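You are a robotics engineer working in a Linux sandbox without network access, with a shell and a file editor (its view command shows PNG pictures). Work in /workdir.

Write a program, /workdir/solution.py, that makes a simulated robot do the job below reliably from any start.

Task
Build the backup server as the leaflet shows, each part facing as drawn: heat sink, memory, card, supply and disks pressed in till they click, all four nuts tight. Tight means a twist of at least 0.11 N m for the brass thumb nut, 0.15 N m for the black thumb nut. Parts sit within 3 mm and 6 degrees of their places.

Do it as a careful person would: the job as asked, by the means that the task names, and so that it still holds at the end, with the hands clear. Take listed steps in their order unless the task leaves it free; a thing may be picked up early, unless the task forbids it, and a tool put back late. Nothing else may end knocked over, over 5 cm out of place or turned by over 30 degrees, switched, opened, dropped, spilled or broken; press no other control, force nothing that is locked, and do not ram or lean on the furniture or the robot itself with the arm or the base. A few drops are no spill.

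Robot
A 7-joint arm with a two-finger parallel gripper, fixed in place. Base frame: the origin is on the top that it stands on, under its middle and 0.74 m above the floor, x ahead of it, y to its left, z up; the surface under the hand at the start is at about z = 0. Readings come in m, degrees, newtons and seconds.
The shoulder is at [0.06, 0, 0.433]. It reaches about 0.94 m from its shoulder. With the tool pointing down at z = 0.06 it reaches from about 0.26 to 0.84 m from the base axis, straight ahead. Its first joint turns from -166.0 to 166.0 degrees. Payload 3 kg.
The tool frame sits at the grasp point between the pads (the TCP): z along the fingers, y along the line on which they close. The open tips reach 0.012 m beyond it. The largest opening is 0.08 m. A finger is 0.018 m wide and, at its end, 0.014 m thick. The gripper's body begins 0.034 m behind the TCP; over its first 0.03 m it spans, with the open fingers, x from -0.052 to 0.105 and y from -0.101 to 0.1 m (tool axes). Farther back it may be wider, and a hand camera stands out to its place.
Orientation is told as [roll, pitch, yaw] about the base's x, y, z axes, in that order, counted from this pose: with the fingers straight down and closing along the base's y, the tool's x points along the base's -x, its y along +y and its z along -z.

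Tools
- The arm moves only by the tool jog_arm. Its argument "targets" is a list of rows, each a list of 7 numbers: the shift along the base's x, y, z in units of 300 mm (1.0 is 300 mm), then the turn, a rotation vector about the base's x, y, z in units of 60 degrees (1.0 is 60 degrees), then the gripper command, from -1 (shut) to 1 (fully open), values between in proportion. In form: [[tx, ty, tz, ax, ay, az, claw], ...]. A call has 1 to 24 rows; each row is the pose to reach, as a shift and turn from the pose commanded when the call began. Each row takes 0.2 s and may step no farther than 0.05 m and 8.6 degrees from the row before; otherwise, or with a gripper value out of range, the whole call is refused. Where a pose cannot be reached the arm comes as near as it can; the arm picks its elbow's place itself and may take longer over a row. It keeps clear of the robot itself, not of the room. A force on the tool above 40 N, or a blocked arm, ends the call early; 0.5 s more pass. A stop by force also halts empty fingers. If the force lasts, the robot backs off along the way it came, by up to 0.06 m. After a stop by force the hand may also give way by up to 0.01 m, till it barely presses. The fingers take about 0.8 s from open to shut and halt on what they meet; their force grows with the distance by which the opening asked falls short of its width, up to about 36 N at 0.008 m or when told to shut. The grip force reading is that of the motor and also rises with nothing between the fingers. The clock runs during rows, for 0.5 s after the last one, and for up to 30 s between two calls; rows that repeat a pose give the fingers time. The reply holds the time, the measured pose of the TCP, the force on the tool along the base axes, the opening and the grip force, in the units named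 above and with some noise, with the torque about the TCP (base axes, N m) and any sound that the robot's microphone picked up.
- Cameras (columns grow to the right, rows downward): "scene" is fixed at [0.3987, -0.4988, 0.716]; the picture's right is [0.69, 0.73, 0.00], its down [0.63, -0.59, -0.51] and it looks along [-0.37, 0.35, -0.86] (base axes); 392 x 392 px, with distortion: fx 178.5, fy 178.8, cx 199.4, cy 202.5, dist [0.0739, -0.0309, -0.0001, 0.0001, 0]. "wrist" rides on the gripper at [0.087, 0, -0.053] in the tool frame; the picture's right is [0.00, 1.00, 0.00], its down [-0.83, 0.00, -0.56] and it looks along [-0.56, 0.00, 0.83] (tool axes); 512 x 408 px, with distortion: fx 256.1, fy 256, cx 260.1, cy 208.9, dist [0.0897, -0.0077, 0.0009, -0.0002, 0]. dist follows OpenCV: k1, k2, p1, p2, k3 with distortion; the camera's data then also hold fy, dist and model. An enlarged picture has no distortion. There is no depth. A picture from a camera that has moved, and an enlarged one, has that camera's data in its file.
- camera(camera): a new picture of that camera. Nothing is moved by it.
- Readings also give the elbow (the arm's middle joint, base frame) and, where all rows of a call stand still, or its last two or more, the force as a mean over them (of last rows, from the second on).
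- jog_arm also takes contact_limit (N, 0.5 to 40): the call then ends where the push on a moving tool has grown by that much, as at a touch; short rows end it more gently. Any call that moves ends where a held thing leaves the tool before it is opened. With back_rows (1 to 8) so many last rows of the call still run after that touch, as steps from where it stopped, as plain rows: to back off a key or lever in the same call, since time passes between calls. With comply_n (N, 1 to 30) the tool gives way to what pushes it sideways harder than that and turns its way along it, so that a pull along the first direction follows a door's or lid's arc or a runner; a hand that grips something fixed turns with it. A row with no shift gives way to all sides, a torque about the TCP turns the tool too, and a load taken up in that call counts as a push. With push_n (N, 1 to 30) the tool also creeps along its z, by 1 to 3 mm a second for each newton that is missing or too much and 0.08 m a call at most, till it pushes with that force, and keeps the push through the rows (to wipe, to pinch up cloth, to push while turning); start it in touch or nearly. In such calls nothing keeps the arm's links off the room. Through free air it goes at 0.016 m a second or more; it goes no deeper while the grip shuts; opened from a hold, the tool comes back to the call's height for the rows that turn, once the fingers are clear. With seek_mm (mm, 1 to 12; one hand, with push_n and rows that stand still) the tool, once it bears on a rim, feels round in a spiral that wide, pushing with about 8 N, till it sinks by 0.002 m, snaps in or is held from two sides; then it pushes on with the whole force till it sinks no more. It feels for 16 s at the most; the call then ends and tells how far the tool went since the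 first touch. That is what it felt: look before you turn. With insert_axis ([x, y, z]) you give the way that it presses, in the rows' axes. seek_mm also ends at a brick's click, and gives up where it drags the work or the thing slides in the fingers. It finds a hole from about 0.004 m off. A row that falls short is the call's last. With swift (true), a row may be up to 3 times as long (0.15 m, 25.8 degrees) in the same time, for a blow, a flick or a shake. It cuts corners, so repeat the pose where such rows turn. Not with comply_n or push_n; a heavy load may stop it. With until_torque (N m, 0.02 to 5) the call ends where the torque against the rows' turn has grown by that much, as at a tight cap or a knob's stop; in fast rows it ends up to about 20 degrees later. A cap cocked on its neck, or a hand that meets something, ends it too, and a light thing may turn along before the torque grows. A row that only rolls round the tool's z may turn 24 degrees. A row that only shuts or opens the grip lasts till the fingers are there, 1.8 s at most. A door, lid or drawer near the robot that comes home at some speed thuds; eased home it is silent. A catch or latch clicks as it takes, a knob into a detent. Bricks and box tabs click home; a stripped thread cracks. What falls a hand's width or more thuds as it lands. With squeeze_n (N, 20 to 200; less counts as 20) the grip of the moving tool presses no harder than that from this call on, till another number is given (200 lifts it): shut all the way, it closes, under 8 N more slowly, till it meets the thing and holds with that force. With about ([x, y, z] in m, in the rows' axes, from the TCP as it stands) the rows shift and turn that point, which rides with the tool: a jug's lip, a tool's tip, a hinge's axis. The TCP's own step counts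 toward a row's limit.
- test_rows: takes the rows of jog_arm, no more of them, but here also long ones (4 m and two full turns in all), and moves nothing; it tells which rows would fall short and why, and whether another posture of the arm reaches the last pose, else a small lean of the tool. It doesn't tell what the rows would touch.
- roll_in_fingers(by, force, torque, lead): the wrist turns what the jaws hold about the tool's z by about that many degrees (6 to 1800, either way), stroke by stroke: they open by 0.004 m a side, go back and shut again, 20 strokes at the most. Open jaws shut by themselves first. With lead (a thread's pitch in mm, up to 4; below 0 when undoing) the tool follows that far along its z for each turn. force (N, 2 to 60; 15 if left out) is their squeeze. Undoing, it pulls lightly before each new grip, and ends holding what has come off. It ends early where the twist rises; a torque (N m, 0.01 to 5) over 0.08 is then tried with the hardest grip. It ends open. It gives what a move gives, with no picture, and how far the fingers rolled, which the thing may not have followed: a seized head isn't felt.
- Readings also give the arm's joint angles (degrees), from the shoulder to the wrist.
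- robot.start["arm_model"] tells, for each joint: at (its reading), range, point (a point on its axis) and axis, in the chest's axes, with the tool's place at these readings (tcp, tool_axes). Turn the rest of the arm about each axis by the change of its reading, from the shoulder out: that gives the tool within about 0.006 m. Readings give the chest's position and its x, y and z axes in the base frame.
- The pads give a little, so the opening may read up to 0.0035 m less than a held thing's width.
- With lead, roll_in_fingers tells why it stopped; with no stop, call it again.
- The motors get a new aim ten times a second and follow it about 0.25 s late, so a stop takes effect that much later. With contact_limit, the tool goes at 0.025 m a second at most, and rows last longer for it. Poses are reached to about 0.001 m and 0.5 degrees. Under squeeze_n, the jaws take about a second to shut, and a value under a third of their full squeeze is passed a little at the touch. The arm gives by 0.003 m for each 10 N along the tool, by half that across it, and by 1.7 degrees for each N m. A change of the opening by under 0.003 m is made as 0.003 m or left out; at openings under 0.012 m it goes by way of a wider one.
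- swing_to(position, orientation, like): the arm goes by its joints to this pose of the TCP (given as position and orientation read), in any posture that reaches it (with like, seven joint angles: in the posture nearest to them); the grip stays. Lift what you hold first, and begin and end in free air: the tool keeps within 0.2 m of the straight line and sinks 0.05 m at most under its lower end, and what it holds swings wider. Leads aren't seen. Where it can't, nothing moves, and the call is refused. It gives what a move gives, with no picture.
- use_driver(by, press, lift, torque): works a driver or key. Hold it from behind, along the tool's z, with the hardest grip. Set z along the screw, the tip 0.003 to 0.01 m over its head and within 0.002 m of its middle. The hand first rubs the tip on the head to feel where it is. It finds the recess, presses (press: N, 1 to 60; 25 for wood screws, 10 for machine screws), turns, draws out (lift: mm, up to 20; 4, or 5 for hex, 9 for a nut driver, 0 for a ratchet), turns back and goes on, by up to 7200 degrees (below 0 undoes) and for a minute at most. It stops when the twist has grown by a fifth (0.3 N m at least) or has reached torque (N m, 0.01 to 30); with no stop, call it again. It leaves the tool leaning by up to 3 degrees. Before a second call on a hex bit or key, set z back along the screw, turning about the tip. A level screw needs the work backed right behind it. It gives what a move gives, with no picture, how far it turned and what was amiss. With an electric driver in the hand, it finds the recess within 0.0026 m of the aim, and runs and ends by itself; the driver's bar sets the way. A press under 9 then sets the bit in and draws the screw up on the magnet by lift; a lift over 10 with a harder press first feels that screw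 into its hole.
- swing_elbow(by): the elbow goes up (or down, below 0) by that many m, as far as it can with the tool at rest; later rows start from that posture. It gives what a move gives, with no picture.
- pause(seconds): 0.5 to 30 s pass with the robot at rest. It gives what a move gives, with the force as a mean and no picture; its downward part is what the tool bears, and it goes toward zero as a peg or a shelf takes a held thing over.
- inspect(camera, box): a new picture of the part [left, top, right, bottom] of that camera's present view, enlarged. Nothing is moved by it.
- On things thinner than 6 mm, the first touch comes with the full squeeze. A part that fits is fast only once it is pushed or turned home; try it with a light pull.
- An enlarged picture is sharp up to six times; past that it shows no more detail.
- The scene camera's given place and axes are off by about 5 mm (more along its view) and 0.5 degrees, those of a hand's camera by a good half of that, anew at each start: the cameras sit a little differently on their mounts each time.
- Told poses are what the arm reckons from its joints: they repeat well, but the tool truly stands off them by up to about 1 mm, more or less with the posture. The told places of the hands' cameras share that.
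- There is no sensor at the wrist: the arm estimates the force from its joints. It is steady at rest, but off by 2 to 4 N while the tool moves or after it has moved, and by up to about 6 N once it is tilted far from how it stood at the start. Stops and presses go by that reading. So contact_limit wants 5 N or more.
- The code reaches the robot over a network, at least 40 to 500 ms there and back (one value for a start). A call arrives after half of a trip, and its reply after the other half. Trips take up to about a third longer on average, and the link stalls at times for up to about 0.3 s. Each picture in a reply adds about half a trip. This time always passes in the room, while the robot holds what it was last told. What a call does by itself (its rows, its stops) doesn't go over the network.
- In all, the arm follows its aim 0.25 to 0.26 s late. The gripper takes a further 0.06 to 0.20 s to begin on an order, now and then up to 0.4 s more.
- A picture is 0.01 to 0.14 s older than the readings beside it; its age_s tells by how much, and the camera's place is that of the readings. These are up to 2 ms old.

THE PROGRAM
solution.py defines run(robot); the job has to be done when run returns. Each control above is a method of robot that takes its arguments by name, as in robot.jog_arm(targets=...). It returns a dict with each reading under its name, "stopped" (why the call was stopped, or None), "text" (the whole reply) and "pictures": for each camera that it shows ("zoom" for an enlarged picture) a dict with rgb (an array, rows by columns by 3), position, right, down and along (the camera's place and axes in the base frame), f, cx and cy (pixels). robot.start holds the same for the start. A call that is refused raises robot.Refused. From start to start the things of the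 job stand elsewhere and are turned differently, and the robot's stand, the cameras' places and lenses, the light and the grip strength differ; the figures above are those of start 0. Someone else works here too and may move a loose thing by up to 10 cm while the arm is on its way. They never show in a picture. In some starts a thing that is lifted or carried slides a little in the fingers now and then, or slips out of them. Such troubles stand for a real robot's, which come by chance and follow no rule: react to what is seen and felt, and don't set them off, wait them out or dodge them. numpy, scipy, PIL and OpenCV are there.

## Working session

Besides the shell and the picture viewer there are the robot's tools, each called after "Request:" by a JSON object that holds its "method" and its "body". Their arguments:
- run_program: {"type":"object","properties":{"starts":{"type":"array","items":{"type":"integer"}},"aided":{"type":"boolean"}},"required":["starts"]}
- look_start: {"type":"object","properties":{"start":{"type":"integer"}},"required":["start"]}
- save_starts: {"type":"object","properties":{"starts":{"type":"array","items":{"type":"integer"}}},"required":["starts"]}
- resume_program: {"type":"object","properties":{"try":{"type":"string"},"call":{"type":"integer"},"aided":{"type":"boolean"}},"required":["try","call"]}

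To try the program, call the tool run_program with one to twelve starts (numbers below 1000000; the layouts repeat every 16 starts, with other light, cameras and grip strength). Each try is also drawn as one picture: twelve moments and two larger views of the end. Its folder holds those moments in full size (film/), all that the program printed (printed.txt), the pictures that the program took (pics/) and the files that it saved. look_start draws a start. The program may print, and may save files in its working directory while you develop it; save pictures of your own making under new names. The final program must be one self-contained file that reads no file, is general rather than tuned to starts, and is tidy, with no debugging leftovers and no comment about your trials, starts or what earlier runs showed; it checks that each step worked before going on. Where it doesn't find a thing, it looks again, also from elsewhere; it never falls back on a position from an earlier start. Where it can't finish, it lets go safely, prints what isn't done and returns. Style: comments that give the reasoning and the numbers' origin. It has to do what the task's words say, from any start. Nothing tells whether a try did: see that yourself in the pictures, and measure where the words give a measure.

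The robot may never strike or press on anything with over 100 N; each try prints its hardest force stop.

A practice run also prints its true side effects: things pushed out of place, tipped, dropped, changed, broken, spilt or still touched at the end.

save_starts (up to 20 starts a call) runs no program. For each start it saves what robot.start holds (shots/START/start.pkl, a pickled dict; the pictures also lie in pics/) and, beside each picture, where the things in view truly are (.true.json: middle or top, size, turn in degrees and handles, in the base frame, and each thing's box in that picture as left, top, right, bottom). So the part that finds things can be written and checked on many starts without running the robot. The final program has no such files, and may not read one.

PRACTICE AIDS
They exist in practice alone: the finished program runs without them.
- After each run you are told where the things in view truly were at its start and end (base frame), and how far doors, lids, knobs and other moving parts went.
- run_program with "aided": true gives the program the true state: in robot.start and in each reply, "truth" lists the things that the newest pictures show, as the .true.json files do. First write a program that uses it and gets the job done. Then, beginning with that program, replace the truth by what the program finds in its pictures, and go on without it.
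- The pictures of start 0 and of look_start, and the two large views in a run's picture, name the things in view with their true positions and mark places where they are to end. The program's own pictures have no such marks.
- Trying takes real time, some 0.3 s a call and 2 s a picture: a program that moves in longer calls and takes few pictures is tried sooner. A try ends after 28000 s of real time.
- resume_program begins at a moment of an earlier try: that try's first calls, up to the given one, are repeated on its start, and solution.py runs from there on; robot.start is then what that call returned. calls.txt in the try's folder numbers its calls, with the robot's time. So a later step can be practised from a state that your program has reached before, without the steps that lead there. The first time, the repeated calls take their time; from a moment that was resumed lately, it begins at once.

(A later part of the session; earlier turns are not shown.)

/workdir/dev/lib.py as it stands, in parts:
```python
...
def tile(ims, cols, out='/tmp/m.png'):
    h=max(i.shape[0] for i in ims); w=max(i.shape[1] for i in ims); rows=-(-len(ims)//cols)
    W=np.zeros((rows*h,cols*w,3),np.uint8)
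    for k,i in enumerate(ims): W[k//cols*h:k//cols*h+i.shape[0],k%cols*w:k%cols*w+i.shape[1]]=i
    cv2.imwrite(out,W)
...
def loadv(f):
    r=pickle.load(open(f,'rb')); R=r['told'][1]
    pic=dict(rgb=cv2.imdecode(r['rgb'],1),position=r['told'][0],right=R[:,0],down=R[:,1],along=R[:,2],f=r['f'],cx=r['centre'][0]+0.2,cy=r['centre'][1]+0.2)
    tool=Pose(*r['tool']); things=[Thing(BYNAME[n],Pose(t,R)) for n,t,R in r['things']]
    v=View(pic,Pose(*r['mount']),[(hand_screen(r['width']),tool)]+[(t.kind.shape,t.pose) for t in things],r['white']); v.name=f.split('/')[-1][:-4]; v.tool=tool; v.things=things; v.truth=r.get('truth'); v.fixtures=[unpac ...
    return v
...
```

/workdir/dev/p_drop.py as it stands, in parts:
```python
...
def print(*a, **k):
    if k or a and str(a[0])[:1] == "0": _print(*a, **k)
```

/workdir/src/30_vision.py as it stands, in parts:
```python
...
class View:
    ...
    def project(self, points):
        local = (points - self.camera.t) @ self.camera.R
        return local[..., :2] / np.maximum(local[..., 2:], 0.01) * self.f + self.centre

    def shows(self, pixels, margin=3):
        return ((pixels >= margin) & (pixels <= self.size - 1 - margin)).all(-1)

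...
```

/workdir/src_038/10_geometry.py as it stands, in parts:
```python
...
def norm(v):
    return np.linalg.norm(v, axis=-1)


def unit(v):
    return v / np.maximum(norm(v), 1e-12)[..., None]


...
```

```bash
cd /workdir; cat src/60_building.py src/70_main.py; cat dev/t_cases.py dev/lib.py
```

```text
# ---------------------------------------------------------------------------------------------------------------------
# Building, in the leaflet's order
# ---------------------------------------------------------------------------------------------------------------------

ATTEMPTS = 10  # at each step
PITCH = {BRASS_NUT: 0.8 * MM, BLACK_NUT: 1 * MM}  # M5 and M6
TIGHT = {BRASS_NUT: 0.11, BLACK_NUT: 0.15}  # N m, from the task
TORQUE_DOUBT = 0.16  # N m; the arm's estimate wanders by up to this much


class Step:
    """A part's seat in the frame of its base. `entry` is how far above that it first meets a rim or stud, and `slack`
    how far above it a light push leaves it (mm)."""

    def __init__(self, kind, base, place, height, entry, slack=0, clicks=False):
        self.kind, self.base, self.seat = kind, base, at(*place, height)
        self.entry, self.slack, self.clicks = entry * MM, slack * MM, clicks
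        self.thing, self.done = None, False


def leaflet_steps():
    return ([Step(BOARD, CHASSIS, BOARD_PLACE, STANDOFF, 15)]
            + [Step(BRASS_NUT, BOARD, hole, BOARD_TOP, 12, 5) for hole in HOLES]
            + [Step(PROCESSOR, BOARD, SOCKET, BOARD_TOP, 12, 2.5)]  # the fingertips come to rest on the socket's rim
            + [Step(HEAT_SINK, BOARD, SOCKET, BOARD_TOP + 6, 6, 2, True)]
            + [Step(MEMORY, BOARD, slot, BOARD_TOP, 7, 8, True) for slot in MEMORY_SLOTS]
            + [Step(CARD, BOARD, CARD_SLOT, BOARD_TOP, 7, 7, True), Step(SUPPLY, CHASSIS, SUPPLY_PLACE, FLOOR, 14, 2, True)]
            + [Step(FAN, CHASSIS, place, FLOOR, 24) for place in FAN_PLACES]
            + [Step(DISKS[colour], CHASSIS, bay, FLOOR, 55, 3, True) for colour, bay in zip(DISK_ORDER, BAYS)]
            + [Step(BAR, CHASSIS, (POSTS[0][0], 0), SHOULDER_OF_POST, 22.3)]
            + [Step(BLACK_NUT, CHASSIS, post, SHOULDER_OF_POST + 10.2, 12.1, 6.2) for post in POSTS])


class Builder(Handler):
    base_is_lost = False

    def base(self, step):
        return next(thing for thing in self.scene.things if thing.kind is step.base)

    def seat(self, step):
        return self.base(step).pose @ step.seat

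    def look_at_base(self, step):
        """Measures the chassis or the board round a seat, and moves all that is built so far along with it."""
        base, scene = self.base(step), self.scene
        view = scene.close_up(self.seat(step).t[None], 0.045 + step.kind.shape.radius)
        near, far = (fit(base.kind.shape, base.pose, [view], (shift, shift, 0.7, 0.2, 0.2, shift / 3), Pose(step.seat.t))
                     for shift in (1.5, 5))
        pose, sureness = far if far[1] > near[1] + 0.05 else near
        LOG("  base", view.name, near[1], far[1], ((pose @ step.seat).t - self.seat(step).t) / MM, turn_between(base.pose.R, pose.R))
        if sureness < 0.33:
            self.base_is_lost = True
            raise Hindered("the " + base.kind.name + " is not seen where it was")
        scene.move_build(pose @ base.pose.inv)

    def press(self, step):
        """Pushes the held part in, ever harder, till it clicks and stays so when the fingers open."""
        arm = self.arm
        # Even a part that has clicked by itself gets a push, for any pull before the fingers open may undo the catch.
        for push in (12, 20, 28, 30, 30):
            arm.run_rows([arm.aim] * 6, push_n=push, insert_axis=[0, 0, -1])
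            LOG("  pushed", push, (self.held_pose().t - self.seat(step).t) / MM, arm.force, arm.heard)
            self.check_load()
            if arm.has_clicked:
                arm.set_opening(self.grip.opening(RELEASE))
                if arm.has_clicked:
                    return True
                arm.set_opening(0)
        return False

    def insert(self, step, facing, again):
        """Lines the held part up over its seat and puts it in; returns whether it went home."""
        arm, taken = self.arm, self.taken
        if not self.look_at_load(again):
            raise Hindered("the " + step.kind.name + " is not seen in the fingers")
        self.look_at_base(step)
        goal = self.seat(step) @ facing
        if taken is not self.taken and self.ease_with_load([goal], step.entry)[0] < 0:
            raise Hindered("the " + step.kind.name + " has slid in the fingers")
        arm.settle((goal @ self.grip.tool).shifted((step.entry + 0.004) * Z), self.grip.tool.inv.t)
        arm.heard = ""
        short, allowed = self.lower(goal, 0.002), step.slack + (0.003 if step.clicks else 0.002)
        if not arm.has_clicked and (short > allowed or again and step.clicks):
            short = self.feel_in(goal)
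        return short < allowed and (not step.clicks or self.press(step))

    def put_in(self, step):
        arm, scene, kind = self.arm, self.scene, step.kind
        goals = alike(kind, self.seat(step))
        if self.held:
            ease, goal = self.ease_with_load(goals, step.entry)
            if ease < 0.25:  # as good as that is a pose that has failed twice
                self.put_back()
        if not self.held:
            if kind in scene.missing():
                scene.find_again(kind)
            # A part that lies at the seat or has been dropped may be in the way of the others, so it goes first.
            # Then come those that stand upright, which leaves more room to turn the others over.
            choices = sorted(scene.loose(kind), key=lambda thing: (norm(thing.pose.t - goals[0].t) > 0.05,
                                                                   thing.attempts // 2, not thing.views, thing.pose.tilt > 45))
            choices[0].attempts += 1
            goal = self.fetch(choices[0], goals, step.entry)
        thing, facing, tool = self.held, self.seat(step).inv @ goal, goal @ self.grip.tool
        hover = tool.shifted((step.entry + HOVER) * Z)
        self.come_over(hover, tool)
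        for again in (False, True, True):
            if self.insert(step, facing, again):
                break
            arm.go(arm.aim.shifted((hover.t - arm.aim.t) * Z), step=0.005)
        else:
            raise Hindered("the " + kind.name + " does not go in")
        self.release()
        thing.pose = (self.seat(step) @ facing).shifted(step.slack * Z * (kind in PITCH))
        if step.clicks and not arm.has_clicked:
            raise Trouble("the " + kind.name + " came loose again")
        self.confirm(step, thing)
        self.rise()

    def confirm(self, step, thing):
        """Looks whether a part that was just let go sits in its place; if not, it counts as loose again."""
        scene = self.scene
        for again in (False, True):
            if again:
                scene.go_look(thing.middle, 0.25, 25)
                self.look_at_base(step)
            view = scene.close_up(thing.pose @ step.kind.shape.corners, 0.012)
            pose, sureness = scene.measure(step.kind, thing.pose, [view], (1.2, 1.2, 0.5, 0.5, 0.5, 2))
            LOG("  seated", view.name, sureness, (thing.pose.inv @ pose).t / MM, turn_between(thing.pose.R, pose.R))
            if sureness > 0.4 and norm(pose.t - thing.pose.t) < 0.003:
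                break
        else:
            raise Trouble("the " + step.kind.name + " does not sit right")
        thing.pose, thing.fitted, step.thing = pose, True, thing

    def stroke_room(self, nut, grip, clearance):
        """How far (degrees) the hand can turn a nut back and forth from a grip, up to 60 each way."""
        angles = np.arange(0, 61, 2)
        free = []
        for side in SIDES:
            things, body = clearance.gaps(*stack([nut @ at(0, 0, 0, side * angle) @ grip.tool for angle in angles]))
            free.append(np.argmin(np.r_[(things > 0.0015) & (body > 0.002), False]) - 1)
        return 2 * min(free)

    def turning_grip(self, nut, way, clearance):
        """The grip that allows the longest strokes on a nut with some way to go down, and half their length."""
        best, choice, down = -math.inf, None, nut.pose.shifted(-way * Z)
        for grip in self.grips[nut.kind]:
            if 5 - grip.cost / 2 < best:
                break
            room = self.stroke_room(down, grip, clearance) if grip.tool.R[2, 2] < -0.6 else 0
            tool = nut.pose @ grip.tool
            cost = grip.cost / 2 + norm(turn_between(self.arm.aim.R, tool.R)) / 900

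            def merit(ease):
                return 3 * math.log(room, 60) + ease - cost

            ease = self.ease(tool, clearance) if room >= 8 and merit(2) > best else -1
            while room >= 8 and ease > 0 and merit(ease) > best:
                tools = [tool] + [down @ at(0, 0, 0, side * room) @ grip.tool for side in (1, 0, -1)]
                if clearance.joint_room(tools) > 3 and self.is_reached(tools, tool @ BACK, self.travelling(None, None, clearance.opening)):
                    best, choice = merit(ease), (grip, room)
                    break
                room *= 0.7
        if not choice:
            raise Trouble("no room to turn the " + nut.kind.name)
        LOG("turning", best, "cost", choice[0].cost, "lean", round(math.degrees(math.asin(0.999999 * choice[0].tool.R[2, 0]))), "yaw", round(Pose(R=nut.pose.R @ choice[0].tool.R @ DOWN).yaw), "room", choice[1])
        return choice

    def way_to_go(self, step):
        """Measures a nut on its stud; returns how far it is above its seat."""
        nut = step.thing
        self.look_at_base(step)
        view = self.scene.close_up(nut.pose @ nut.kind.shape.corners, 0.012)
        pose, sureness = self.scene.measure(nut.kind, nut.pose, [view], (0.8, 0.8, 2, 0.05, 0.05, 0.05))
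        LOG("  nut", view.name, sureness, (pose.t - self.seat(step).t) / MM)
        if sureness < 0.35:
            raise Hindered("the " + nut.kind.name + " is not seen on its stud")
        nut.pose = pose
        return max((pose.t - self.seat(step).t)[2], 0)

    def strokes(self, nut, grip, room, way):
        """Takes a nut and gives it a series of strokes; yields how far each went and whether it ended by torque."""
        arm, opening = self.arm, self.arm.opening

        def tool(angle, height=0.0):
            return nut.pose @ Pose(height * Z, rot(2, angle)) @ grip.tool

        def arc(first, last, height=0.0):
            return [tool(angle, height) for angle in np.linspace(first, last, 2 + int(abs(last - first) / 8.4))]

        arm.settle(tool(0) @ Pose(-0.015 * Z))
        angle = 0
        try:
            if arm.follow([tool(0).shifted(arm.aim.t - arm.pose.t)], step=0.004, contact_limit=TOUCH):
                raise Hindered("the fingers met something beside the " + nut.kind.name)
            for _ in range(16):  # then it is time to look again, for the chassis may creep
                back = [arm.aim] + arc(angle, room) + [tool(room)] * 2  # open, turn back, wait, shut
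                stopped = arm.run_rows(back, [opening] * (len(back) - 1) + [0])
                angle = -turn_between(arm.pose.R, tool(0).R)[2]
                if stopped:  # letting go of a nut under strain can jolt the arm
                    arm.set_opening(opening)
                    continue
                if abs(arm.width - grip.width) > 0.004:
                    raise Hindered("the fingers did not close on the " + nut.kind.name)
                before = arm.pose
                stopped = arm.run_rows(arc(room, -room, -0.0005)[1:], until_torque=TIGHT[nut.kind] + TORQUE_DOUBT)
                stroke, by_torque = -turn_between(before.R, arm.pose.R)[2], "torque" in (stopped or "")
                LOG("   ", 0, round(stroke), arm.reply["wrist_torque"][2], arm.force, arm.width / MM, stopped and stopped[:60])
                sunk = min(stroke / 360 * PITCH[nut.kind], way)
                angle, way, nut.pose = angle - stroke, way - sunk, nut.pose.shifted(-sunk * Z)
                if stopped and not by_torque and stroke < room:
                    raise Hindered("the arm stopped in a stroke: " + stopped)
                yield stroke, by_torque
        finally:
            arm.set_opening(opening)
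            arm.run_rows(arc(angle, 0))
            self.back_off()

    def tighten(self, step):
        """Runs a nut down stroke by stroke, till it resists with well over the twist that is asked."""
        nut, opening = step.thing, self.grips[step.kind][0].opening(7 * MM)
        way = max((nut.pose.t - self.seat(step).t)[2], 0)
        nut.pose = Pose(nut.pose.t, rot(2, nut.pose.yaw))
        grip, room = self.turning_grip(nut, way, Clearance(self.scene.obstacles(nut), opening))
        tools = [nut.pose @ Pose(height * Z, rot(2, angle)) @ grip.tool
                 for height, angle in ((0, 0), (0, room), (0, -room), (-way, -room), (-way, room))]
        self.arm.set_opening(opening)
        self.come_over(tools[0] @ BACK, *tools)
        # The torque reading is noisy, so the work ends only when six of eight strokes stop by it, or two turns beyond
        # the reckoned way: then the pads have been slipping on a seated nut, which at the full squeeze takes 0.15 N m
        # or more on a brass nut and 0.2 N m or more on a black one.
        left, stops = way / PITCH[nut.kind] * 360 + 720, []
        while left > 0 and sum(stops[-8:]) < 6:
            count = len(stops)
            with contextlib.closing(self.strokes(nut, grip, room, self.way_to_go(step))) as series:
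                for stroke, by_torque in series:
                    left -= stroke
                    stops.append(by_torque)
                    if left <= 0 or sum(stops[-8:]) >= 6:
                        break
            if len(stops) == count:
                raise Hindered("the hand cannot turn about the " + nut.kind.name)
        # A height shows best from the side.
        if self.way_to_go(step) > 0.001 and not (self.scene.go_look(nut.middle, 0.24, 35) and self.way_to_go(step) < 0.0015):
            raise Trouble("the " + nut.kind.name + " is not down on its seat yet")
        self.rise()

    def recover(self):
        """Gets the hand clear after trouble, and takes in what has changed."""
        if self.has_dropped():
            self.held.pose = self.held_pose()
            self.scene.lose(self.held)
            self.held = None
        self.rise()
        if self.base_is_lost:
            if self.held:
                self.put_back()
            self.scene.move_build(self.scene.find_chassis()[0] @ self.scene.chassis.pose.inv)
            self.base_is_lost = False

    def give_up(self):
        """Puts down what the hand holds and gets it clear."""
        try:
            self.recover()
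            if self.held:
                self.put_back()
        except (Trouble, self.arm.robot.Refused) as trouble:
            print("The hand may not be clear:", trouble)

    def do(self, step):
        for attempt in range(ATTEMPTS):
            try:
                if attempt:
                    self.recover()
                if not step.thing:
                    self.put_in(step)
                if step.kind in PITCH:
                    self.tighten(step)
                step.done = True
                return
            except Lost:
                raise
            except (Trouble, self.arm.robot.Refused) as trouble:
                print(f"{step.kind.name}: {trouble}")
                LOG("TROUBLE", _calls[0], trouble)
                if isinstance(trouble, Hindered) and self.intent and not self.has_dropped():
                    self.failures.append(self.intent)
        raise Trouble("gave up on the " + step.kind.name)


def review(scene, steps):
    """Looks over the finished server; returns the steps whose parts are seen to be out of place."""
    wrong = []
    for x in (-80, 70):
        scene.go_look(scene.chassis.pose @ (np.array([x, 0, 50]) * MM), 0.27)
        for step in steps:
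            thing = step.thing
            if abs((scene.chassis.pose.inv @ thing.middle)[0] / MM - x) > 75 or thing.kind is PROCESSOR:
                continue
            view = scene.close_up(thing.pose @ thing.kind.shape.corners, 0.012)
            if view.cover(thing.kind.shape, thing.pose) > 0.3:
                pose, sureness = scene.measure(thing.kind, thing.pose, [view], (1.5, 1.5, 1, 1, 1, 2))
                LOG("  review", thing.kind.name, view.name, sureness, (pose.t - thing.pose.t) / MM)
                if sureness < 0.25 or norm(pose.t - thing.pose.t) > 0.0045:
                    wrong.append(step)
    return wrong


def run(robot):
    scene = Scene(Arm(robot))
    builder, steps, doubtful = Builder(scene), leaflet_steps(), []
    try:
        scene.set_up()
        scene.survey()
        for step in steps:
            builder.do(step)
        doubtful = review(scene, steps)
    except (Trouble, robot.Refused) as trouble:
        print("Stopped:", trouble)
        builder.give_up()
    left = [step.kind.name for step in steps if not step.done]
    print("Not done: " + ", ".join(left) if left else "The server is built.")
    if doubtful:
        print("Not seen in place at the end: " + ", ".join(step.kind.name for step in doubtful))
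exec(open('/workdir/dev/lib.py').read())
# usage: t_cases.py batch part parts [filter] : the fallen search on the cases that cases.py listed
cases=eval(open('/workdir/dev/cases_%s.txt'%sys.argv[1]).read()); info=[]
LOG=lambda *a: info.append(a[1:])
for i,(run,first,name,centre,tilt) in enumerate(cases):
    if i%int(sys.argv[3])!=int(sys.argv[2]) or sys.argv[4:] and not eval(sys.argv[4]): continue
    views=[loadv(f'/workdir/runs/{run}/v{first+k:03d}.pkl') for k in range(8)]
    s=offline_scene(views[0]); s.leaflet=load_state(run,'s').leaflet
    seen=[t for v in views for t in v.truth]
    gone=[t for t in s.things[1:] if not any(norm(t.middle-x['centre'])<0.011 for x in seen) and any(v.shows(v.project(t.middle)) for v in views) and t.middle[2]<0.1 and (s.chassis.pose.inv@t.middle)[0]>160]
    s.things=[t for t in s.things if t not in gone]
    for v in views: v.screens=[x for x in v.screens if not any(norm(x[1].t-g.pose.t)<1e-6 and x[0] is g.kind.shape for g in gone)]+[(LEAFLET_SHEET,s.leaflet.pose@LEAFLET_SLOPE)]; v.play_down_known()
    c=views[0].camera; mid=c.t-c.R[:,2]*c.t[2]/c.R[2,2]; t0=time.time(); found=[]; info.clear()
    for kind in DISKS.values() if name=='hard disk' else [NAMES[name]]: found+=[(p,Thing(kind,q)) for p,q in s.candidates(kind,views,mid,0.22,True)]
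    others=[x['centre'] for x in seen if x['name']==name]
    true=max([p for p,t in found if norm(t.middle-centre)<0.006],default=0); false=max([p for p,t in found if min(norm(t.middle-np.array(others)))>0.03],default=0)
    print(i,run[9:],first,name[:12],tilt,'d%d'%(1000*norm((mid-centre)[:2])),'true %.2f false %.2f'%(true,false),'%ds'%(time.time()-t0),info[:1],flush=True)
import glob, pickle, sys, time
for _f in sorted(glob.glob('/workdir/src/*.py')): exec(compile(open(_f).read(), _f, 'exec'))
np.set_printoptions(suppress=True, linewidth=200, precision=3)
def hand_screen(width):
    b=fingers(width); return Shape([(c,h+0.0015,False,None) for c,h in zip(b.centres,b.halves)])
def loadview(f, mount=Pose()):
    r=pickle.load(open(f,'rb')); p=r['pictures']; p=p.get('zoom') or p.get('wrist')
    v=View(p,mount); v.name=f.split('/')[-1][:-4]
    if 'tool' in r: v.tool=Pose(*r['tool']); v.screens=[(hand_screen(r['width_']),v.tool)]
    return v
def overlay(v, items, scale=1, gamma=0.7, n=1500):
    im=(255*(v.rgb[:,:,::-1]/255.)**gamma).astype(np.uint8)
    im=cv2.resize(im,None,fx=scale,fy=scale,interpolation=cv2.INTER_CUBIC)
    for shape,pose in items:
        pts,tg=along(*v.edge_samples(shape,pose,n))
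        if not len(pts): continue
        px=v.project(pose@pts); o,s=v.nearest_edges(px,v.normals(pose@pts,tg@pose.R.T),4)
        good=(abs(o[:,8])<1.0)&(s[:,8]>0.3)
        for q,g in zip((px+0.5)*scale-0.5,good):
            cv2.circle(im,(int(round(q[0]*16)),int(round(q[1]*16))),10,(0,255,0) if g else (255,0,255),-1,cv2.LINE_AA,4)
    cv2.putText(im,getattr(v,'name',''),(3,12),0,0.45,(0,255,255))
    return im
def tile(ims, cols, out='/tmp/m.png'):
    h=max(i.shape[0] for i in ims); w=max(i.shape[1] for i in ims); rows=-(-len(ims)//cols)
    W=np.zeros((rows*h,cols*w,3),np.uint8)
    for k,i in enumerate(ims): W[k//cols*h:k//cols*h+i.shape[0],k%cols*w:k%cols*w+i.shape[1]]=i
    cv2.imwrite(out,W)
import json
NAMES={'server chassis':CHASSIS,'mainboard':BOARD,'processor':PROCESSOR,'cooling fan':FAN,'clamp bar':BAR,'brass thumb nut':BRASS_NUT,'heat sink':HEAT_SINK,'memory module':MEMORY,'network card':CARD,'power supply':SUPPLY,'hard disk':DISKS['blue'],'black thumb nut':BLACK_NUT}
def truth(s):
    th={}
    for f in glob.glob(f'/workdir/shots/{s%16}/pics/*.true.json'):
        for t in json.load(open(f))['things']: th[(t['name'],tuple(t['centre']))]=t
    return list(th.values())
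def rectify(v,pose,xr,yr,res):
    xs=np.arange(xr[0],xr[1],res); ys=np.arange(yr[1],yr[0],-res); P=np.stack([*np.meshgrid(xs,ys),np.zeros((len(ys),len(xs)))],-1)*MM
    return cv2.remap(np.ascontiguousarray(v.rgb[:,:,::-1]),v.project(pose@P).astype(np.float32),None,cv2.INTER_LINEAR)
def LOG(*a): print(*[("%.2f" % x if isinstance(x, float) else x) for x in a])
BYNAME={k.name:k for k in KINDS+[CHASSIS]}
def unpack_fixture(x):
    k,t,R=x
    return Thing(HOLDERS[BYNAME[k]] if isinstance(k,str) else fixture(*k,(0,8)),Pose(t,R))
def loadv(f):
    r=pickle.load(open(f,'rb')); R=r['told'][1]
    pic=dict(rgb=cv2.imdecode(r['rgb'],1),position=r['told'][0],right=R[:,0],down=R[:,1],along=R[:,2],f=r['f'],cx=r['centre'][0]+0.2,cy=r['centre'][1]+0.2)
    tool=Pose(*r['tool']); things=[Thing(BYNAME[n],Pose(t,R)) for n,t,R in r['things']]
    v=View(pic,Pose(*r['mount']),[(hand_screen(r['width']),tool)]+[(t.kind.shape,t.pose) for t in things],r['white']); v.name=f.split('/')[-1][:-4]; v.tool=tool; v.things=things; v.truth=r.get('truth'); v.fixtures=[unpack_fixture(x) for x in r.get('fixtures',[])]; v.screens+=[(t.kind.shape,t.pose) for t in v.fixtures]; v.width=r['width']
    return v
def offline_scene(v):
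    s=Scene.__new__(Scene); s.things=list(v.things); s.sketches={}; s.fixtures=list(v.fixtures); s.mat_spots=[]; s.lost=[]; s.chassis=next(t for t in s.things if t.kind is CHASSIS); s.leaflet=Thing(LEAFLET,s.chassis.pose@at(0,140,0)); s.white=v.white
    return s
class FakeArm:
    q=np.array([0,20,0,130,0,30,0.]); opening=0.03; width=0.03; aim=pose=Pose([.4,0,.3],DOWN); random=np.random.default_rng(0)
def load_state(run,name):
    st=eval(open(f'/workdir/runs/{run}/cp_{name}.txt').read()); s=Scene.__new__(Scene); s.arm=FakeArm(); s.things=[]; s.lost=[]; s.fixtures=[unpack_fixture(x) for x in st.get('fixtures',[])]; s.sketches={}
    for n,p,f in st['things']: s.things.append(Thing(BYNAME[n],Pose(*p))); s.things[-1].fitted=f
    s.chassis=s.things[0]; s.leaflet=Thing(LEAFLET,Pose(*st['leaflet'])); s.camera=Pose(*st['camera']); s.mount=Pose(*st['mount']); s.white=np.array(st['white'])
    return s
def scatter(x,y,c,lim,title='',size=(560,380),text=False):
    im=np.full((size[1],size[0],3),255,np.uint8); x=np.array(x,float); y=np.array(y,float)
    fx=lambda v:45+(v-x.min())/(np.ptp(x)+1e-9)*(size[0]-65); fy=lambda v:size[1]-25-(v-y.min())/(np.ptp(y)+1e-9)*(size[1]-50)
    col=cv2.applyColorMap(np.clip((np.array(c)-lim[0])/(lim[1]-lim[0])*255,0,255).astype(np.uint8)[:,None],cv2.COLORMAP_JET)[:,0]
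    for v in np.linspace(x.min(),x.max(),7): cv2.putText(im,'%.0f'%v,(int(fx(v))-12,size[1]-6),0,0.4,(0,0,0))
    for v in np.linspace(y.min(),y.max(),7): cv2.putText(im,'%.0f'%v,(2,int(fy(v))+4),0,0.4,(0,0,0))
    for a,b,k,v in zip(x,y,col,c):
        if text: cv2.putText(im,'%.0f'%v,(int(fx(a))-8,int(fy(b))+4),0,0.35,tuple(int(0.75*q) for q in k))
        else: cv2.circle(im,(int(fx(a)),int(fy(b))),4,tuple(map(int,k)),-1)
    cv2.putText(im,title,(50,14),0,0.45,(0,0,0)); return im
```

```bash
cd /workdir; cat dev/debug.py dev/full.py dev/p_drop.py dev/cases.py; python3 - <<'E'
cases=eval(open('/workdir/dev/cases_038.txt').read())
for i,c in enumerate(cases):
    if i in (6,7,9,29,30,31,32,33,35,36,38,39,41,46,48,11,49): print(i,c)
E
```

```text
import pickle, time, base64, zlib, re
np.set_printoptions(suppress=True, linewidth=220, precision=2)
_log = open("log.txt", "a")
def LOG(*a):
    print(*[("%.2f" % x if isinstance(x, float) else x) for x in a], file=_log, flush=True)
_shots = [0]; _calls = [0]
_shoot = Scene.shoot; _truth = [None]
def _fixtures(scene):
    return [(next((k.name for k in HOLDERS if HOLDERS[k] is t.kind), None) or (2000 * t.kind.hull.halves[0, :2]).tolist(), t.pose.t.tolist(), t.pose.R.tolist()) for t in scene.fixtures]
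def _shoot_saved(self, box):
    view = _shoot(self, box); _shots[0] += 1
    state = dict(rgb=cv2.imencode(".png", view.rgb)[1], told=(view.told.t, view.told.R), f=view.f, centre=view.centre, mount=(self.mount.t, self.mount.R), white=self.white,
                 tool=(self.arm.pose.t, self.arm.pose.R), width=self.arm.width, things=[(t.kind.name, t.pose.t, t.pose.R) for t in self.things], fixtures=_fixtures(self), truth=_truth[0])
    view.name = "v%03d" % _shots[0]
    pickle.dump(state, open(view.name + ".pkl", "wb"))
    return view
Scene.shoot = _shoot_saved
_trace = open("trace.txt", "a")
class Counted:
    def __init__(self, robot):
        self._robot = robot; self.start = robot.start; self.Refused = robot.Refused
    def __getattr__(self, name):
        def call(**k):
            _calls[0] += 1
            short = {a: b for a, b in k.items() if a not in ("targets", "position", "orientation", "like", "camera")}
            try:
                r = getattr(self._robot, name)(**k)
            except self._robot.Refused as e:
                _calls[0] -= 1; print("--", name, {a: np.round(b, 3).tolist() for a, b in k.items() if a != "targets"}, "REFUSED", e, file=_trace, flush=True); raise
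            text = [l for l in r["text"].split("\n") if l and not re.match(r"(time_s|position|orientation|ft_force|wrist_torque|width|grasp_force|joint angles|elbow|chest)", l)]
            if name == "inspect": _truth[0] = r.get("truth"); print(_calls[0], "v%03d" % (_shots[0] + 1), file=_trace, flush=True)
            elif "position" in r: print(_calls[0], name, len(k.get("targets", [])), short, "t", r["time_s"], np.array(r["position"]) * 1000, r["orientation"], "F", r["ft_force"], "T", r["wrist_torque"], "w", r["width"], r["grasp_force"], ("q %s" % np.round(r["joint angles"]).astype(int)), "|", " / ".join(text).replace("joints allow a turn about the tool's z of", "roll"), file=_trace, flush=True)
            else: print(_calls[0], name, " / ".join(text)[:300], file=_trace, flush=True)
            return r
        return call
_KIND = {k.name: k for k in KINDS + [CHASSIS, LEAFLET]}
def checkpoint(scene, name, builder=None):
    P = lambda p: (p.t.tolist(), p.R.tolist())
    arm = scene.arm
    state = dict(calls=_calls[0], shots=_shots[0], mount=P(scene.mount), white=list(map(float, scene.white)), camera=P(scene.camera), aim=P(arm.aim), opening=arm.opening,
                 lens={k: (np.array(v).tolist() if k != "rgb" else v.shape) for k, v in scene.lens.items() if k in ("rgb", "f", "cx", "cy", "dist")},
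                 things=[(t.kind.name, P(t.pose), t.fitted) for t in scene.things], leaflet=P(scene.leaflet.pose), fixtures=_fixtures(scene),
                 bench=builder and builder.bench and P(builder.bench), steps=builder and [scene.things.index(s.thing) for s in builder.steps if s.thing])
    open("cp_%s.txt" % name, "w").write(repr(state)); LOG("== checkpoint", name, _calls[0], "cpu", time.process_time(), "t", arm.reply["time_s"], "MB", __import__("resource").getrusage(0).ru_maxrss // 1024)
def restore(robot, state):
    _calls[0], _shots[0] = state["calls"], state["shots"]
    if "position" not in robot.start: robot.start = robot.pause(seconds=0.5)
    arm = Arm(robot); arm.opening = state["opening"]; arm.aim = Pose(*state["aim"])
    scene = Scene.__new__(Scene); scene.arm = arm; scene.lens = dict(state["lens"]); scene.lens["rgb"] = np.zeros(state["lens"]["rgb"], np.uint8)
    scene.camera, scene.mount, scene.white = Pose(*state["camera"]), Pose(*state["mount"]), np.array(state["white"])
    scene.things, scene.sketches, scene.lost = [], {}, []
    scene.fixtures = [Thing(HOLDERS[_KIND[k]] if isinstance(k, str) else fixture(*k, (0, 8)), Pose(t, R)) for k, t, R in state.get('fixtures', [])]
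    for name, pose, fitted in state["things"]:
        scene.things.append(Thing(_KIND[name], Pose(*pose))); scene.things[-1].fitted = fitted
    scene.chassis = scene.things[0]; scene.leaflet = Thing(LEAFLET, Pose(*state["leaflet"]))
    return scene
STOP = 99
_run, _do, _steps = run, Builder.do, leaflet_steps()
leaflet_steps = lambda: _steps
def _do_saved(self, step):
    self.steps = _steps; i = _steps.index(step)
    if step.done: return
    if i >= STOP: raise Trouble("STOP")
    if i == 0 and not STATE: checkpoint(self.scene, "s", self)
    if STATE and self.bench is None and STATE.get("bench"): self.bench = Pose(*STATE["bench"])
    _do(self, step); checkpoint(self.scene, str(i), self)
Builder.do = _do_saved
def run(robot):
    global Scene
    robot = Counted(robot)
    if STATE:
        scene = restore(robot, STATE); survey = scene.survey
        for step, i in zip(_steps, STATE.get("steps") or []): step.thing, step.done = scene.things[i], True
        scene.set_up = lambda: None
        scene.survey = lambda *a: setattr(scene, "survey", survey)
        Scene = lambda arm: scene
    _run(robot)
# practice only: lets parts go on purpose to try the recovery
import traceback
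ATTEMPTS = 6
_plan = dict(rows=None, armed=False)
_run_rows, _swing, _pick = Arm.run_rows, Arm.swing, Handler.pick
def _drop(arm, poses):
    _plan["rows"] = None; wide = min(arm.width + 0.014, 0.08)
    _run_rows(arm, poses + [poses[-1]] * 2, [0] * max(len(poses) - 3, 0) + [wide] * (min(len(poses), 3) + 2))
    LOG("DROP", _calls[0], arm.pose.t / MM)
    arm.set_opening(0); arm.has_lost_load = True
    raise Trouble("forced drop")
def _rows(self, poses, openings=None, **options):
    if _plan["armed"] and _plan["b"].held: _plan["armed"] = False; _plan["rows"] = _plan["n"]
    if _plan["rows"] is not None:
        if options or openings: _plan["rows"] = None
        elif _plan["rows"] <= len(poses): _drop(self, poses[:max(_plan["rows"], 1)])
        else: _plan["rows"] -= len(poses)
    return _run_rows(self, poses, openings, **options)
def _swing2(self, goal):
    if _plan["rows"] is not None and _plan["r"].random() < 0.6:
        _swing(self, self.q + (goal - self.q) * _plan["r"].uniform(0.1, 0.9)); _drop(self, [self.aim])
    return _swing(self, goal)
Arm.run_rows, Arm.swing = _rows, _swing2
Builder.tighten = lambda self, step: None
def run(robot):
    seed = int(robot.start["pictures"]["scene"]["rgb"].sum()); r = np.random.default_rng(seed)
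    robot = Counted(robot); scene = Scene(Arm(robot)); b = Builder(scene); steps = b.steps = leaflet_steps(); _plan.update(b=b, r=r)
    scene.set_up(); scene.survey(); checkpoint(scene, "s", b)
    first = GROUP(robot.start, seed)
    out = []
    for i in range(11) if first else [0, 8] + list(range(11, 20)):
        if i == 4 and not steps[3].done or i > 17 and not steps[17].done or i and not steps[0].done: continue
        _plan.update(rows=None, armed=r.random() < (0.25 if i in (0, 8) else 0.7), n=int(r.uniform(4, 14) if r.random() < 0.35 else r.uniform(14, 34)))
        t0 = scene.arm.reply["time_s"]; LOG("STEP", i, steps[i].kind.name, _plan["armed"], _plan["n"])
        try: b.do(steps[i])
        except Exception as e:
            LOG("FAILED", i, traceback.format_exc()[-700:] if not isinstance(e, Trouble) else e)
            _plan.update(rows=None, armed=False)
            try: b.give_up()
            except Exception: LOG(traceback.format_exc()[-500:]); break
        out.append("%d%s%d" % (i, "+" if steps[i].done else "-", scene.arm.reply["time_s"] - t0)); checkpoint(scene, str(i), b)
    print(" ".join(out))
GROUP = lambda start, seed: seed % 2 and seed != 43905953
_print = print
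def print(*a, **k):
    if k or a and str(a[0])[:1] == "0": _print(*a, **k)
exec(open('/workdir/dev/lib.py').read())
import re
def groups(run):
    """runs of four quarter views after the survey"""
    first=eval(open(f'/workdir/runs/{run}/cp_s.txt').read())['shots']; out=[]; cur=[]
    for l in open(f'/workdir/runs/{run}/trace.txt'):
        m=re.match(r'\d+ v(\d+)$',l.strip())
        if m: cur.append(int(m[1]))
        else:
            if len(cur)==4 and cur[0]>first: out.append(cur[0])
            cur=[]
    return out
def unknown(run,first):
    out={}
    for i in range(first,first+4):
        r=pickle.load(open(f'/workdir/runs/{run}/v{i:03d}.pkl','rb'))
        for t in r['truth'] or []:
            if t['name'] in NAMES and t['name']!='server chassis' and not any(norm(Pose(p,R)@BYNAME[n].shape.middle-t['centre'])<0.011 for n,p,R in r['things']):
                out[t['name'],tuple(t['centre'])]=t['tilt']
    return out
if __name__=='__main__':
    cases=[]
    for run in sorted(glob.glob('/workdir/runs/%s*'%sys.argv[1])):
        run=run.split('/')[-1]; g=groups(run); seen={}
        for a in g:
            if a+4 not in g: continue
            ua,ub=unknown(run,a),unknown(run,a+4); v=loadv(f'/workdir/runs/{run}/v{a:03d}.pkl'); c=v.camera.t
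            for k in ua:
                if k in ub and norm(np.array(k[1][:2])-c[:2])<0.24 and seen.get(k,0)<1 and not any(o[0]==k[0] and norm(np.array(o[1])-k[1])<0.008 for o in seen):
                    seen[k]=1; cases.append((run,a,k[0],k[1],ua[k]))
    open('/workdir/dev/cases_%s.txt'%sys.argv[1],'w').write(repr(cases)); print(len(cases), [(c[0][9:],c[1],c[2][:9],c[4]) for c in cases])
6 ('038_start11', 136, 'cooling fan', (0.258, -0.35, 0.016), 90)
7 ('038_start11', 136, 'hard disk', (0.324, -0.325, 0.047), 86)
9 ('038_start11', 170, 'hard disk', (0.334, -0.326, 0.036), 91)
11 ('038_start12', 52, 'clamp bar', (0.325, -0.366, 0.013), 0)
29 ('038_start3', 59, 'cooling fan', (0.27, -0.271, 0.031), 68)
30 ('038_start3', 59, 'power supply', (0.314, -0.252, 0.044), 33)
31 ('038_start3', 182, 'cooling fan', (0.256, -0.273, 0.024), 109)
32 ('038_start3', 182, 'cooling fan', (0.274, -0.324, 0.029), 57)
33 ('038_start3', 182, 'hard disk', (0.401, -0.222, 0.068), 22)
35 ('038_start3', 217, 'hard disk', (0.415, -0.221, 0.068), 20)
36 ('038_start3', 258, 'hard disk', (0.382, -0.178, 0.08), 31)
38 ('038_start5', 69, 'clamp bar', (0.388, -0.468, 0.013), 0)
39 ('038_start5', 90, 'hard disk', (0.303, -0.327, 0.043), 90)
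41 ('038_start5', 291, 'cooling fan', (0.264, -0.31, 0.042), 28)
46 ('038_start6', 146, 'cooling fan', (0.274, -0.232, 0.025), 93)
48 ('038_start6', 440, 'cooling fan', (0.258, -0.234, 0.024), 94)
49 ('038_start6', 469, 'clamp bar', (0.312, -0.023, 0.114), 0)
```

```bash
cd /workdir; cat > dev/t_show.py <<'E'
exec(open('/workdir/dev/lib.py').read())
# usage: t_show.py batch ids... : crops round the true place in both viewpoints
cases=eval(open('/workdir/dev/cases_%s.txt'%sys.argv[1]).read()); ims=[]
for i in map(int,sys.argv[2:]):
    run,first,name,centre,tilt=cases[i]; centre=np.array(centre)
    views=[loadv(f'/workdir/runs/{run}/v{first+k:03d}.pkl') for k in range(8)]
    for g in (views[:4],views[4:]):
        v0=g[0]; S=260; out=np.zeros((S,S,3),np.uint8)
        d=norm(centre-v0.camera.t); zc=unit(centre-v0.camera.t); xc=unit(np.cross(v0.camera.R[:,1],zc)); yc=np.cross(zc,xc)
        u=(np.arange(S)-S/2)/S*0.2
        P=centre+u[None,:,None]*xc+u[:,None,None]*yc
        for v in g:
            px=v.project(P); m=v.shows(px,0); im=cv2.remap(np.ascontiguousarray(v.rgb[:,:,::-1]),px.astype(np.float32),None,cv2.INTER_LINEAR); out[m]=im[m]
        out=(255*(out/255.)**0.7).astype(np.uint8); cv2.drawMarker(out,(S//2,S//2),(0,255,0),0,8); cv2.putText(out,'%d %s %d'%(i,name[:9],tilt),(3,12),0,0.45,(0,255,255)); ims.append(out)
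tile(ims,6)
E
export OPENBLAS_NUM_THREADS=1; python3 dev/t_show.py 038 6 7 9 29 30 31 32 33 35 36 38 39 41 46 48 11 49
```

```text
(no output)
```

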